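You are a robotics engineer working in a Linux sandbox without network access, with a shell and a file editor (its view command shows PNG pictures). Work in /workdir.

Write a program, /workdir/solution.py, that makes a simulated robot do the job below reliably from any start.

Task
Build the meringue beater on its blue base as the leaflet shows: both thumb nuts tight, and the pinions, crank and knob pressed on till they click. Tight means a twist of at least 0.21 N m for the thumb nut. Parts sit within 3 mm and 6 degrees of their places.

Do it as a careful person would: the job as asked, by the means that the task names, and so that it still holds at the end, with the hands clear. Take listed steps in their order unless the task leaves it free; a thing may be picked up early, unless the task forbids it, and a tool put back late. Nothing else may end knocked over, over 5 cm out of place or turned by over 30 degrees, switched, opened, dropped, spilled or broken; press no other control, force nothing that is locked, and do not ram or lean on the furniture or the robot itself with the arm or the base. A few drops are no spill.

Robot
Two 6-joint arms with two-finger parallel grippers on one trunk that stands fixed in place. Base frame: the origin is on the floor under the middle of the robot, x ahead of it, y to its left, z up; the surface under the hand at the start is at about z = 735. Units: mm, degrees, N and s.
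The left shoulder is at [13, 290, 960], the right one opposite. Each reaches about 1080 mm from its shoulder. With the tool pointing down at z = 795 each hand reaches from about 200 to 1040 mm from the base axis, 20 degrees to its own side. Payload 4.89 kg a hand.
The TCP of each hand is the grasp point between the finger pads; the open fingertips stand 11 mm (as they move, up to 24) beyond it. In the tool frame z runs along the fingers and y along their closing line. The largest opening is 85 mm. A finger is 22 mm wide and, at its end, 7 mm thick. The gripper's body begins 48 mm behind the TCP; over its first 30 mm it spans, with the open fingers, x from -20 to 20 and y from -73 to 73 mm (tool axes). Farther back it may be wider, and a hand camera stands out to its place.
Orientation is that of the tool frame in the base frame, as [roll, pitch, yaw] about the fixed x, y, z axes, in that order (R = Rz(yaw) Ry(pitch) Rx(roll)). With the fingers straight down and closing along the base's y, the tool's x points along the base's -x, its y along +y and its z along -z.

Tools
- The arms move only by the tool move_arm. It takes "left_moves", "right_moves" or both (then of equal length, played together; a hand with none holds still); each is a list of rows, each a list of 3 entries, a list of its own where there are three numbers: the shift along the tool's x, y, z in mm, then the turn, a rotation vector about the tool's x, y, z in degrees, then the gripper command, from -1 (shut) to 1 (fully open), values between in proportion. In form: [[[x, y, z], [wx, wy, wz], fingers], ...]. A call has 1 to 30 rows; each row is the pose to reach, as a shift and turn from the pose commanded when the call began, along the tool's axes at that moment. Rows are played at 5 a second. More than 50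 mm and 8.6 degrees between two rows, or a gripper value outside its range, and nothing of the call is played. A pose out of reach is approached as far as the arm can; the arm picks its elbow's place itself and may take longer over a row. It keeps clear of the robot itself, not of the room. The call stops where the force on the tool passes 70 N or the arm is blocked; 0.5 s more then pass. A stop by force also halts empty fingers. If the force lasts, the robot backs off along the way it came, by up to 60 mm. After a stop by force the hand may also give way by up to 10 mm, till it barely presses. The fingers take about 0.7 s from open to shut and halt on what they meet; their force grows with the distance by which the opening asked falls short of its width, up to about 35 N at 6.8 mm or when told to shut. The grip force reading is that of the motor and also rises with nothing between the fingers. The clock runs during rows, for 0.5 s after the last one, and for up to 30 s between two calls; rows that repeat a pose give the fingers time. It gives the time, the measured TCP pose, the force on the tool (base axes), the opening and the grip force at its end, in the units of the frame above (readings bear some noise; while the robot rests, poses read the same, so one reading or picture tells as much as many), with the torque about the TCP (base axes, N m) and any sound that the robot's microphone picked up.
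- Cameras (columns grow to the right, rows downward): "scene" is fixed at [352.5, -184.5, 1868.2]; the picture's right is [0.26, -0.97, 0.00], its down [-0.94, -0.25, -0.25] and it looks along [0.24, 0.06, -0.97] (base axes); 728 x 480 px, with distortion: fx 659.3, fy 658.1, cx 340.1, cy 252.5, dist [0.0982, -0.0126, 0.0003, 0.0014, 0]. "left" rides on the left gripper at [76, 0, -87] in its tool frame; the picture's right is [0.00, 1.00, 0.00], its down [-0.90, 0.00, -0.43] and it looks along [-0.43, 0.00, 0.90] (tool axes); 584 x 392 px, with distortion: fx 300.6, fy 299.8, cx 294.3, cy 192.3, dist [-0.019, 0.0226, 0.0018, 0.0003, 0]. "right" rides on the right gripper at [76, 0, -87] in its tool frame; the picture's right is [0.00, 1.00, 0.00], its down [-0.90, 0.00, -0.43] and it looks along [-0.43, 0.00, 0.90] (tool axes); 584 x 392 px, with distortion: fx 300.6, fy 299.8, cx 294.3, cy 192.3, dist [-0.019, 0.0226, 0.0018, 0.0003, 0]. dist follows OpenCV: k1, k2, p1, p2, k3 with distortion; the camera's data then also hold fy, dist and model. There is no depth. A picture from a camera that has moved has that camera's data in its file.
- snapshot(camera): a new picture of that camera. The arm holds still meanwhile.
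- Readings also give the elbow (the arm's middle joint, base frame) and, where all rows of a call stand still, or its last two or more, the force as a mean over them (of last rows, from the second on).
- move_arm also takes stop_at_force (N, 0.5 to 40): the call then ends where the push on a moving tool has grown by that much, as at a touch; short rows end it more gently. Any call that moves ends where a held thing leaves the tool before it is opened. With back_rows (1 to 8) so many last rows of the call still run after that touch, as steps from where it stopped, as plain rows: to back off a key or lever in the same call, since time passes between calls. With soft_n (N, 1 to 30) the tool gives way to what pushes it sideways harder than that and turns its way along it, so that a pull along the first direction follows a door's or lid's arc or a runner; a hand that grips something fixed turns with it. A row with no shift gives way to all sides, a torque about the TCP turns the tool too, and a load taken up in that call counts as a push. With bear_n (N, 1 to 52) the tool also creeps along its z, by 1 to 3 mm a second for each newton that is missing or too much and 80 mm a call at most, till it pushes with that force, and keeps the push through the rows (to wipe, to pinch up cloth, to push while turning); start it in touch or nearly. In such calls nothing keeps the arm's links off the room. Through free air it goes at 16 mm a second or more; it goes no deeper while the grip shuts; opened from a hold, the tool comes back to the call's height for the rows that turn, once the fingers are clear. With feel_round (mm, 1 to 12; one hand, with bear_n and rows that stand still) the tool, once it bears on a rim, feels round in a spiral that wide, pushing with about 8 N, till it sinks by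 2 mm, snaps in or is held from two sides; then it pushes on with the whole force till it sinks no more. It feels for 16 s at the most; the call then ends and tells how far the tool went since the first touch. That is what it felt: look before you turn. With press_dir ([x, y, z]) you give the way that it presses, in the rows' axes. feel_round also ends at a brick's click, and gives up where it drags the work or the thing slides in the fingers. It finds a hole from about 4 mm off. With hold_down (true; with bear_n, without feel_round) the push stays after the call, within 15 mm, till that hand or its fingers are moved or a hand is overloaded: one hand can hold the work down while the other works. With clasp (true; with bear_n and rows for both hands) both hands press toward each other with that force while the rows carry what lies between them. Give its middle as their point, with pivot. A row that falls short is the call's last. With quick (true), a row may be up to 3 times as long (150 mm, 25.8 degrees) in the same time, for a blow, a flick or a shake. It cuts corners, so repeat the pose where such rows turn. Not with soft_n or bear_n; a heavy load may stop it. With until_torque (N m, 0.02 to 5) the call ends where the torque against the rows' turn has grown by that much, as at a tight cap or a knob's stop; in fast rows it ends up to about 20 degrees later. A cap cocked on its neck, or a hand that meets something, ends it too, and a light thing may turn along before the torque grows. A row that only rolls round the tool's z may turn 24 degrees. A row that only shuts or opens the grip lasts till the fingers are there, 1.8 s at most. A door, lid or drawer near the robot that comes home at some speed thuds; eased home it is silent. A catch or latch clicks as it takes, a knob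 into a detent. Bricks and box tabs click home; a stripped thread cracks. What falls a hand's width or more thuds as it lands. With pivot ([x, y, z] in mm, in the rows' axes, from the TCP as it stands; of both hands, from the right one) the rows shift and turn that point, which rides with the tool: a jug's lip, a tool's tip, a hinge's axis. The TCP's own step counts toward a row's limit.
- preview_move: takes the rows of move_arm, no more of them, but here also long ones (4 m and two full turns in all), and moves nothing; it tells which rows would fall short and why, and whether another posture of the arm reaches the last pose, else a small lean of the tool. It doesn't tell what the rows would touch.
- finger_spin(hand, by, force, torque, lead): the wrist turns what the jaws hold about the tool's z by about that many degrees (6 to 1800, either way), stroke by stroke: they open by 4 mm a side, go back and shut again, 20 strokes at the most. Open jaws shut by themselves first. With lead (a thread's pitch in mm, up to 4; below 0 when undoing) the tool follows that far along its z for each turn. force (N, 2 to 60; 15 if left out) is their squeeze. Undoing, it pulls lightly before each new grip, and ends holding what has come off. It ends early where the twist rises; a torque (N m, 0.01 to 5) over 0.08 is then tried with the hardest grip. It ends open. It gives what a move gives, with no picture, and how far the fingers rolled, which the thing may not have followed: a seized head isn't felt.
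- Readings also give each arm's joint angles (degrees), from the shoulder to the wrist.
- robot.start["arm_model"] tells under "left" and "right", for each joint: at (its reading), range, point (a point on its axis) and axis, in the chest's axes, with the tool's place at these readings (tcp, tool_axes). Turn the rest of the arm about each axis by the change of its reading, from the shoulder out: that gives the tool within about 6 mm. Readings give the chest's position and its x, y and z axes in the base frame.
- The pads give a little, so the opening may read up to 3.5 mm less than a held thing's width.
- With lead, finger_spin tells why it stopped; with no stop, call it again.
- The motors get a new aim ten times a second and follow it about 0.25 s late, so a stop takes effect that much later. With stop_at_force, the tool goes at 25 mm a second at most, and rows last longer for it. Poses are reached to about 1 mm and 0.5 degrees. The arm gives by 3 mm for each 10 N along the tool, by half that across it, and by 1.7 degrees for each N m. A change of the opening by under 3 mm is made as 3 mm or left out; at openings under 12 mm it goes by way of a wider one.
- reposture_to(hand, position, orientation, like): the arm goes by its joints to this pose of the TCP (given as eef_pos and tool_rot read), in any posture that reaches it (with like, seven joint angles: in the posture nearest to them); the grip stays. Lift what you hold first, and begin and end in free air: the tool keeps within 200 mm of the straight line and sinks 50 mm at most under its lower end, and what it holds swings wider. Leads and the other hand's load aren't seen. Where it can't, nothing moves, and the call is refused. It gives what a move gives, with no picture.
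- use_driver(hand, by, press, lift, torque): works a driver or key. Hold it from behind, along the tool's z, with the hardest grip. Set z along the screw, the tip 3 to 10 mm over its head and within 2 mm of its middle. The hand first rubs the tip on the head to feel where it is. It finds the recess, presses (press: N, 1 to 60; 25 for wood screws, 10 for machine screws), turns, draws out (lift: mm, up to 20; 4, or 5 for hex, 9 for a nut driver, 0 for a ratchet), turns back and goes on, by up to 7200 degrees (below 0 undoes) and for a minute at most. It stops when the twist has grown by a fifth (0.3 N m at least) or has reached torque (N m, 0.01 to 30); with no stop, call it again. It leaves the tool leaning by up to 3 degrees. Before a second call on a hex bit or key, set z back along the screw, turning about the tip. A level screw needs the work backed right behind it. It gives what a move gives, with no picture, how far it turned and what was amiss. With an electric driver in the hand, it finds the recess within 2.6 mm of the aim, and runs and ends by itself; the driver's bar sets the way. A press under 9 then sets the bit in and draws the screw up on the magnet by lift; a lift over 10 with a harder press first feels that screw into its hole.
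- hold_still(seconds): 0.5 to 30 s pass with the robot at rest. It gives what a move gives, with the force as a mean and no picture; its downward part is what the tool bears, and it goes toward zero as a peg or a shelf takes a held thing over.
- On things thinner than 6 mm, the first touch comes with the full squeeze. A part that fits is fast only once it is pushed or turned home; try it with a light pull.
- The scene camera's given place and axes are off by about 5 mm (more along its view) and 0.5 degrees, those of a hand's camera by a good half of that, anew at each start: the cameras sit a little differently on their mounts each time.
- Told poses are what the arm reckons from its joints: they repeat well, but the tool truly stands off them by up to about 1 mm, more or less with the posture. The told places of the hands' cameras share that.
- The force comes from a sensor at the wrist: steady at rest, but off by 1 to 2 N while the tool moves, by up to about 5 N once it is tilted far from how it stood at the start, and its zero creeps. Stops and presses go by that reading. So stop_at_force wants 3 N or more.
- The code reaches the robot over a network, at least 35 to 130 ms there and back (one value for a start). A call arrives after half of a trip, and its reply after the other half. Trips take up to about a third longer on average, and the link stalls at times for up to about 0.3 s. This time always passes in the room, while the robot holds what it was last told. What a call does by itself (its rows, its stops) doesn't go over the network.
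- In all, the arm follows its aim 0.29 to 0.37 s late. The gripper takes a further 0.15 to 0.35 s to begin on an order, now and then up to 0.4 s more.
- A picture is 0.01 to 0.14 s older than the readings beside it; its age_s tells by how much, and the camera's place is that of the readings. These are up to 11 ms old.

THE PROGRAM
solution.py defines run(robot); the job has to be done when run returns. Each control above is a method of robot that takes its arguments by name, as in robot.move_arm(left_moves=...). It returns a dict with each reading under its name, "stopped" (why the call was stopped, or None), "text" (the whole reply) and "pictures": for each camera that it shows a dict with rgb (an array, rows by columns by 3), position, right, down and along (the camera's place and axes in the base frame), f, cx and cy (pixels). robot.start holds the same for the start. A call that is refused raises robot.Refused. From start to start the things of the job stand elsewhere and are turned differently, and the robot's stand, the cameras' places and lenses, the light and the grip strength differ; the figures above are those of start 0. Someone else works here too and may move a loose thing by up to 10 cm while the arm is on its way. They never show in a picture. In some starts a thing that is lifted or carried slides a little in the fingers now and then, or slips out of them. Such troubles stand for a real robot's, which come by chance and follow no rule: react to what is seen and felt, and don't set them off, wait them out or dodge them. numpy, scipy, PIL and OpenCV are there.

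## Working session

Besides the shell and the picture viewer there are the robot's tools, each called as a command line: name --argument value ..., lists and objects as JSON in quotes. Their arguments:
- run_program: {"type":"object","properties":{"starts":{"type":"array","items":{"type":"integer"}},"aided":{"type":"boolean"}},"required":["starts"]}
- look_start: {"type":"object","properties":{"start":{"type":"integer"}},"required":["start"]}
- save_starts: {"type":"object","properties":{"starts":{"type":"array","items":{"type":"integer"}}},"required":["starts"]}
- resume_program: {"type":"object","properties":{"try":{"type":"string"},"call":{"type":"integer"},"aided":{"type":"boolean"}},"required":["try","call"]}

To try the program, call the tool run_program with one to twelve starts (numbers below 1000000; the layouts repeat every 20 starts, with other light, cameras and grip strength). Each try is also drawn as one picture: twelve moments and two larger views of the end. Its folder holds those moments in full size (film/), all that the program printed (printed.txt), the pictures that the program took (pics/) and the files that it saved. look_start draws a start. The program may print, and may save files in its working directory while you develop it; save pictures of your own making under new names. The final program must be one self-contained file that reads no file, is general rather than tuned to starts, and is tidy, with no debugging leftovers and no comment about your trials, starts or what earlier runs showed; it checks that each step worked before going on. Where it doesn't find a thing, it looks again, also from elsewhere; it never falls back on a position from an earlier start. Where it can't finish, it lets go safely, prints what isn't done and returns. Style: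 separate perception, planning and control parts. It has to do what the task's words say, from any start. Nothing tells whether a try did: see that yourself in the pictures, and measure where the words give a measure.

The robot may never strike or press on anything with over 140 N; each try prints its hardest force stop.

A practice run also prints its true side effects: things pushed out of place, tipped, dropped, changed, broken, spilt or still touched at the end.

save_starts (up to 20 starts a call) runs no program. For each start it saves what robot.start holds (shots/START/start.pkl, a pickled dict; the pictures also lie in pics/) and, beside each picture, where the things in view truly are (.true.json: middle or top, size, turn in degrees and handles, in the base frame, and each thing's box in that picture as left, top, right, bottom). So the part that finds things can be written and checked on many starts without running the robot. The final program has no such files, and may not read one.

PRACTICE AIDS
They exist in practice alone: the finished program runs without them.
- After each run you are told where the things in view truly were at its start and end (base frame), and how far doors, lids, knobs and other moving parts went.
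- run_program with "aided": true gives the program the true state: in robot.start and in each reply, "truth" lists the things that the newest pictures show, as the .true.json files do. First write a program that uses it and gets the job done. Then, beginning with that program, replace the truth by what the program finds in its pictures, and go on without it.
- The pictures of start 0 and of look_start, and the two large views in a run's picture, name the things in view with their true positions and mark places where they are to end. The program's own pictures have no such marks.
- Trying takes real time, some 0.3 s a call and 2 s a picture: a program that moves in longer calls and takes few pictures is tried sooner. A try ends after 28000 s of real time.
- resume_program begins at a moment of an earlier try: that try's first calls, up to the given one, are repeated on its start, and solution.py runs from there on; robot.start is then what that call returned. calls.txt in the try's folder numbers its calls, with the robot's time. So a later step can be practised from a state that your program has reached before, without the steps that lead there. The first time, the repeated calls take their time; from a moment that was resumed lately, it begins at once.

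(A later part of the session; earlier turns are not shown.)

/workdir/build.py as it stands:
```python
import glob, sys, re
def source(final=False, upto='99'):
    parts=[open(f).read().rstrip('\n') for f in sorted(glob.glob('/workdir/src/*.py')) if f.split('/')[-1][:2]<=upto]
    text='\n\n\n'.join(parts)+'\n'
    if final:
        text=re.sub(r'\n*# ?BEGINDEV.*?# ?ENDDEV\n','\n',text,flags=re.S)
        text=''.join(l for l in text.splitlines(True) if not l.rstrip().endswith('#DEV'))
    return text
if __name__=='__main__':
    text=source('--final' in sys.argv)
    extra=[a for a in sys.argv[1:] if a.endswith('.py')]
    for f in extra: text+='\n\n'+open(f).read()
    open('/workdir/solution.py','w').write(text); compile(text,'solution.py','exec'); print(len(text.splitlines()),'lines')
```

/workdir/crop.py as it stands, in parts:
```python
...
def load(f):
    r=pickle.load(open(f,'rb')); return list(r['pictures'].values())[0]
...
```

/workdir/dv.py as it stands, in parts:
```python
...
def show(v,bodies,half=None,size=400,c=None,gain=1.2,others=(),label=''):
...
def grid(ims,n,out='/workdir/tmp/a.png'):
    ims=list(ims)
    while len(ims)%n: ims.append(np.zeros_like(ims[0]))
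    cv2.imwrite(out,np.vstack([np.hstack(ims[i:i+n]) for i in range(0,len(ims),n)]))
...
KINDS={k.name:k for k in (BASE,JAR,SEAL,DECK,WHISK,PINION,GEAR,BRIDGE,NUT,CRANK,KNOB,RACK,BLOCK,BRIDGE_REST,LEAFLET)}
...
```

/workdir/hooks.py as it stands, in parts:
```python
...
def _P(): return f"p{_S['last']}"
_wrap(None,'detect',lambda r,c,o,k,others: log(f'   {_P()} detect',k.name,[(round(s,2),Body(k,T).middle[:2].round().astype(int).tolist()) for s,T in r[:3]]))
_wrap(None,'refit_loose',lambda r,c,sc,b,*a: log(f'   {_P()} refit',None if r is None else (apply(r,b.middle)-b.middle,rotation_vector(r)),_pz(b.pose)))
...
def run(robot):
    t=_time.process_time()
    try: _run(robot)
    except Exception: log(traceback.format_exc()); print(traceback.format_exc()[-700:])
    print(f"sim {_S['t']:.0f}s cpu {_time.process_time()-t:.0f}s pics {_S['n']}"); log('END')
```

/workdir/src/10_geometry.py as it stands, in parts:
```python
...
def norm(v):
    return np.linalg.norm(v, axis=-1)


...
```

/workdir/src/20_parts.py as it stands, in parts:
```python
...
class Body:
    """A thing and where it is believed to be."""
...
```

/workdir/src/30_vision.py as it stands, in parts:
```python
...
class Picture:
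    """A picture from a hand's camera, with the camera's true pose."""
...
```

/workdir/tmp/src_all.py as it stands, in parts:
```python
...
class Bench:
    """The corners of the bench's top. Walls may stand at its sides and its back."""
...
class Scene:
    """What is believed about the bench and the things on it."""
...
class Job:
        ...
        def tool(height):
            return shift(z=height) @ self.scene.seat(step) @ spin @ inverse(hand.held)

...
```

run_program --starts '[3,0,13,7]' --aided true

```text
start 3: the program ran to its end; ended at 346 s after 173 calls; force stops 0; side effects: none; picture: runs/013_start3/film.png
truly, at the start (base frame, mm): beater base middle [679.0, -57.0, 829.0], turned -90.0 degrees; beater jar middle [547.0, 397.0, 791.0], turned 25.0 degrees; jar seal middle [693.0, 143.0, 741.0], turned -105.0 degrees; gear deck middle [739.0, -307.0, 752.0], turned -95.0 degrees; beater whisk middle [771.0, 184.0, 805.0], turned -127.0 degrees; beater whisk middle [785.0, 18.0, 805.0], turned 3.0 degrees; red drive gear middle [451.0, -176.0, 763.0], turned 151.0 degrees; gear bridge middle [631.0, -290.0, 754.0], turned -90.0 degrees; brass pinion middle [451.0, -100.0, 743.0], turned 104.0 degrees; brass pinion middle [498.0, 190.0, 743.0], turned -110.0 degrees; thumb nut middle [555.0, -359.0, 743.0], turned 159.0 degrees; thumb nut middle [543.0, -20.0, 743.0], turned 30.0 degrees; beater crank middle [453.0, -278.0, 744.0], turned 41.0 degrees; wooden crank knob middle [328.0, 49.0, 746.0], turned 116.0 degrees; bridge rest middle [625.0, -290.0, 743.0], turned -90.0 degrees; gear block middle [537.0, -225.0, 744.0], turned -90.0 degrees
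truly, at the end (base frame, mm): beater base middle [679.0, -57.0, 829.0], turned -90.0 degrees; beater jar middle [435.0, 305.0, 791.0], turned 8.0 degrees; jar seal middle [693.0, 143.0, 741.0], turned -105.0 degrees; gear deck middle [739.0, -307.0, 752.0], turned -95.0 degrees; beater whisk middle [771.0, 184.0, 805.0], turned -127.0 degrees; beater whisk middle [785.0, 18.0, 805.0], turned 3.0 degrees; red drive gear middle [451.0, -176.0, 763.0], turned 151.0 degrees; gear bridge middle [631.0, -290.0, 754.0], turned -90.0 degrees; brass pinion middle [451.0, -100.0, 743.0], turned 104.0 degrees; brass pinion middle [498.0, 190.0, 743.0], turned -110.0 degrees; thumb nut middle [555.0, -359.0, 743.0], turned 159.0 degrees; thumb nut middle [543.0, -20.0, 743.0], turned 30.0 degrees; beater crank middle [453.0, -278.0, 744.0], turned 41.0 degrees; wooden crank knob middle [328.0, 49.0, 746.0], turned 116.0 degrees
Trouble: the jar does not go in
Trouble: something lies where the part was to be set down
Trouble: something lies where the part was to be set down
Trouble: something lies where the part was to be set down
Trouble: something lies where the part was to be set down
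Trouble: something lies where the part was to be set down
Trouble: something lies where the part was to be set down
Trouble: something lies where the part was to be set down
Trouble: something lies where the part was to be set down
Trouble: something lies where the part was to be set down
Trouble: something lies where the part was to be set down
Trouble: something lies where the part was to be set down
Gave up: something lies where the part was to be set down
Trouble: something lies where the part was to be set down
Trouble: something lies where the part was to be set down
Trouble: something lies where the part was to be set down
Trouble: something lies where the part was to be set down
Trouble: something lies where the part was to be set down
Trouble: something lies where the part was to be set down
Trouble: something lies where the part was to be set down
Trouble: something lies where the part was to be set down
Trouble: something lies where the part was to be set down
Trouble: something lies where the part was to be set down
Not done: jar, seal, deck, left whisk, right whisk, left pinion, right pinion, drive gear, bridge, left thumb nut, right thumb nut, crank, knob.
sim 346s cpu 28s pics 39

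start 0: the program ran to its end; ended at 588 s after 265 calls; force stops 0; side effects: beater jar is still touched; picture: runs/013_start0/film.png
truly, at the start (base frame, mm): beater base middle [681.0, -56.0, 829.0], turned -89.0 degrees; beater jar middle [477.0, 150.0, 791.0], turned 88.0 degrees; jar seal middle [720.0, 150.0, 741.0], turned -96.0 degrees; gear deck middle [731.0, -307.0, 752.0], turned -93.0 degrees; beater whisk middle [577.0, 204.0, 752.0], turned -123.0 degrees; beater whisk middle [784.0, 182.0, 805.0], turned -165.0 degrees; red drive gear middle [525.0, -447.0, 763.0], turned 151.0 degrees; gear bridge middle [615.0, -305.0, 754.0], turned -90.0 degrees; brass pinion middle [578.0, 68.0, 743.0], turned 165.0 degrees; brass pinion middle [565.0, -131.0, 743.0], turned 48.0 degrees; thumb nut middle [572.0, 159.0, 743.0], turned -10.0 degrees; thumb nut middle [521.0, -8.0, 743.0], turned 145.0 degrees; beater crank middle [410.0, -201.0, 744.0], turned 50.0 degrees; wooden crank knob middle [816.0, 394.0, 746.0], turned -92.0 degrees; whisk rack middle [685.0, 305.0, 800.0], turned -90.0 degrees; leaflet middle [922.0, -40.0, 868.0], turned -90.0 degrees
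truly, at the end (base frame, mm): beater base middle [681.0, -56.0, 829.0], turned -89.0 degrees; beater jar middle [399.0, 50.0, 798.0], turned 36.0 degrees; jar seal middle [720.0, 150.0, 741.0], turned -96.0 degrees; gear deck middle [731.0, -307.0, 752.0], turned -93.0 degrees; beater whisk middle [577.0, 203.0, 753.0], turned -123.0 degrees; beater whisk middle [784.0, 182.0, 805.0], turned -165.0 degrees; red drive gear middle [525.0, -447.0, 763.0], turned 151.0 degrees; gear bridge middle [615.0, -305.0, 754.0], turned -90.0 degrees; brass pinion middle [578.0, 68.0, 743.0], turned 165.0 degrees; brass pinion middle [565.0, -131.0, 743.0], turned 48.0 degrees; thumb nut middle [572.0, 159.0, 743.0], turned -10.0 degrees; thumb nut middle [521.0, -8.0, 743.0], turned 145.0 degrees; beater crank middle [410.0, -201.0, 744.0], turned 50.0 degrees; wooden crank knob middle [816.0, 394.0, 746.0], turned -92.0 degrees; gear block middle [537.0, -225.0, 744.0], turned -90.0 degrees; whisk rack middle [685.0, 305.0, 800.0], turned -90.0 degrees
Trouble: the jar does not go in
Trouble: the jar does not go in
Trouble: the jar does not go in
Trouble: something lies where the part was to be set down
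Trouble: something lies where the part was to be set down
Trouble: something lies where the part was to be set down
Trouble: something lies where the part was to be set down
Trouble: something lies where the part was to be set down
Trouble: something lies where the part was to be set down
Trouble: something lies where the part was to be set down
Trouble: something lies where the part was to be set down
Trouble: something lies where the part was to be set down
Gave up: something lies where the part was to be set down
Trouble: something lies where the part was to be set down
Trouble: something lies where the part was to be set down
Trouble: something lies where the part was to be set down
Trouble: something lies where the part was to be set down
Trouble: something lies where the part was to be set down
Trouble: something lies where the part was to be set down
Trouble: something lies where the part was to be set down
Trouble: something lies where the part was to be set down
Trouble: something lies where the part was to be set down
Trouble: something lies where the part was to be set down
Trouble: something lies where the part was to be set down
Trouble: something lies where the part was to be set down
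Gave up: something lies where the part was to be set down
Not done: jar, seal, deck, left whisk, right whisk, left pinion, right pinion, drive gear, bridge, left thumb nut, right thumb nut, crank, knob.
sim 588s cpu 35s pics 62

start 13: the program ran to its end; ended at 456 s after 203 calls; force stops 0; side effects: none; picture: runs/013_start13/film.png
truly, at the start (base frame, mm): beater base middle [844.0, -87.0, 829.0], turned 174.0 degrees; beater jar middle [716.0, 113.0, 791.0], turned 116.0 degrees; jar seal middle [895.0, 135.0, 741.0], turned -87.0 degrees; gear deck middle [890.0, -285.0, 752.0], turned -90.0 degrees; beater whisk middle [612.0, 213.0, 805.0], turned 105.0 degrees; beater whisk middle [881.0, 88.0, 752.0], turned -24.0 degrees; red drive gear middle [746.0, -486.0, 763.0], turned 152.0 degrees; gear bridge middle [770.0, -297.0, 754.0], turned -82.0 degrees; brass pinion middle [909.0, 44.0, 743.0], turned 84.0 degrees; brass pinion middle [639.0, -89.0, 743.0], turned -144.0 degrees; thumb nut middle [663.0, -28.0, 743.0], turned -23.0 degrees; thumb nut middle [652.0, -301.0, 743.0], turned 151.0 degrees; beater crank middle [533.0, -125.0, 744.0], turned -104.0 degrees; wooden crank knob middle [714.0, 340.0, 746.0], turned -16.0 degrees; bridge rest middle [765.0, -297.0, 743.0], turned -82.0 degrees; gear block middle [687.0, -225.0, 744.0], turned -90.0 degrees
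truly, at the end (base frame, mm): beater base middle [827.0, -94.0, 829.0], turned 172.0 degrees; beater jar middle [716.0, 113.0, 791.0], turned 116.0 degrees; jar seal middle [895.0, 135.0, 741.0], turned -87.0 degrees; gear deck middle [890.0, -285.0, 752.0], turned -90.0 degrees; beater whisk middle [612.0, 213.0, 805.0], turned 105.0 degrees; beater whisk middle [880.0, 88.0, 753.0], turned -24.0 degrees; red drive gear middle [746.0, -486.0, 763.0], turned 152.0 degrees; gear bridge middle [770.0, -297.0, 754.0], turned -82.0 degrees; brass pinion middle [909.0, 44.0, 743.0], turned 84.0 degrees; brass pinion middle [639.0, -89.0, 743.0], turned -144.0 degrees; thumb nut middle [663.0, -28.0, 743.0], turned -23.0 degrees; thumb nut middle [652.0, -301.0, 743.0], turned 151.0 degrees; beater crank middle [533.0, -125.0, 744.0], turned -104.0 degrees; wooden crank knob middle [714.0, 340.0, 746.0], turned -16.0 degrees
Trouble: the base slipped out of the fingers
Trouble: the base slipped out of the fingers
Trouble: the base slipped out of the fingers
Trouble: the base slipped out of the fingers
Trouble: the base slipped out of the fingers
Trouble: the base slipped out of the fingers
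Trouble: the base slipped out of the fingers
Trouble: the base slipped out of the fingers
Trouble: the base slipped out of the fingers
Trouble: the base slipped out of the fingers
Trouble: the base slipped out of the fingers
Trouble: the base slipped out of the fingers
Gave up: the base slipped out of the fingers
Not done: jar, seal, deck, left whisk, right whisk, left pinion, right pinion, drive gear, bridge, left thumb nut, right thumb nut, crank, knob.
sim 456s cpu 39s pics 42

start 7: the program ran to its end; ended at 1882 s after 683 calls; force stops 0; side effects: none; picture: runs/013_start7/film.png
truly, at the start (base frame, mm): beater base middle [762.0, -101.0, 829.0], turned 170.0 degrees; beater jar middle [454.0, 202.0, 791.0], turned 58.0 degrees; jar seal middle [763.0, 97.0, 741.0], turned -6.0 degrees; gear deck middle [836.0, -299.0, 752.0], turned -86.0 degrees; beater whisk middle [805.0, 375.0, 805.0], turned -165.0 degrees; beater whisk middle [598.0, 8.0, 805.0], turned 146.0 degrees; red drive gear middle [598.0, -400.0, 763.0], turned -153.0 degrees; gear bridge middle [707.0, -349.0, 754.0], turned -88.0 degrees; brass pinion middle [686.0, 195.0, 743.0], turned 157.0 degrees; brass pinion middle [534.0, -252.0, 743.0], turned -104.0 degrees; thumb nut middle [551.0, -173.0, 743.0], turned -75.0 degrees; thumb nut middle [555.0, -121.0, 743.0], turned -63.0 degrees; beater crank middle [603.0, -188.0, 744.0], turned -87.0 degrees; wooden crank knob middle [617.0, 277.0, 746.0], turned 68.0 degrees; whisk rack middle [785.0, 255.0, 800.0], turned -90.0 degrees; gear block middle [637.0, -275.0, 744.0], turned -90.0 degrees
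truly, at the end (base frame, mm): beater base middle [762.0, -101.0, 829.0], turned 170.0 degrees; beater jar middle [763.0, -101.0, 806.0], turned 42.0 degrees; jar seal middle [707.0, -204.0, 752.0], turned -96.0 degrees; gear deck middle [762.0, -102.0, 884.0], turned 170.0 degrees; beater whisk middle [744.0, -87.0, 829.0], turned 79.0 degrees; beater whisk middle [785.0, -94.0, 829.0], turned 160.0 degrees; red drive gear middle [759.0, -121.0, 897.0], turned -55.0 degrees; gear bridge middle [760.0, -113.0, 904.0], turned 170.0 degrees; brass pinion middle [744.0, -87.0, 891.0], turned 85.0 degrees; brass pinion middle [785.0, -94.0, 891.0], turned -132.0 degrees; thumb nut middle [682.0, -87.0, 915.0], turned -119.0 degrees; thumb nut middle [843.0, -115.0, 915.0], turned -164.0 degrees; beater crank middle [602.0, -181.0, 744.0], turned -156.0 degrees; wooden crank knob middle [617.0, 277.0, 746.0], turned 68.0 degrees
Trouble: the jar does not go in
Trouble: the left hand was held up on its way
Trouble: the crank slipped out of the fingers
Trouble: the crank is not where it was
Trouble: the crank is not where it was
Trouble: the crank is not where it was
Trouble: the crank is not where it was
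Trouble: the crank is not where it was
Trouble: the crank is not where it was
Trouble: the crank is not where it was
Trouble: the crank is not where it was
Trouble: the crank is not where it was
Trouble: the crank is not where it was
Trouble: the crank is not where it was
Gave up: the crank is not where it was
Not done: crank, knob.
sim 1882s cpu 214s pics 235
```

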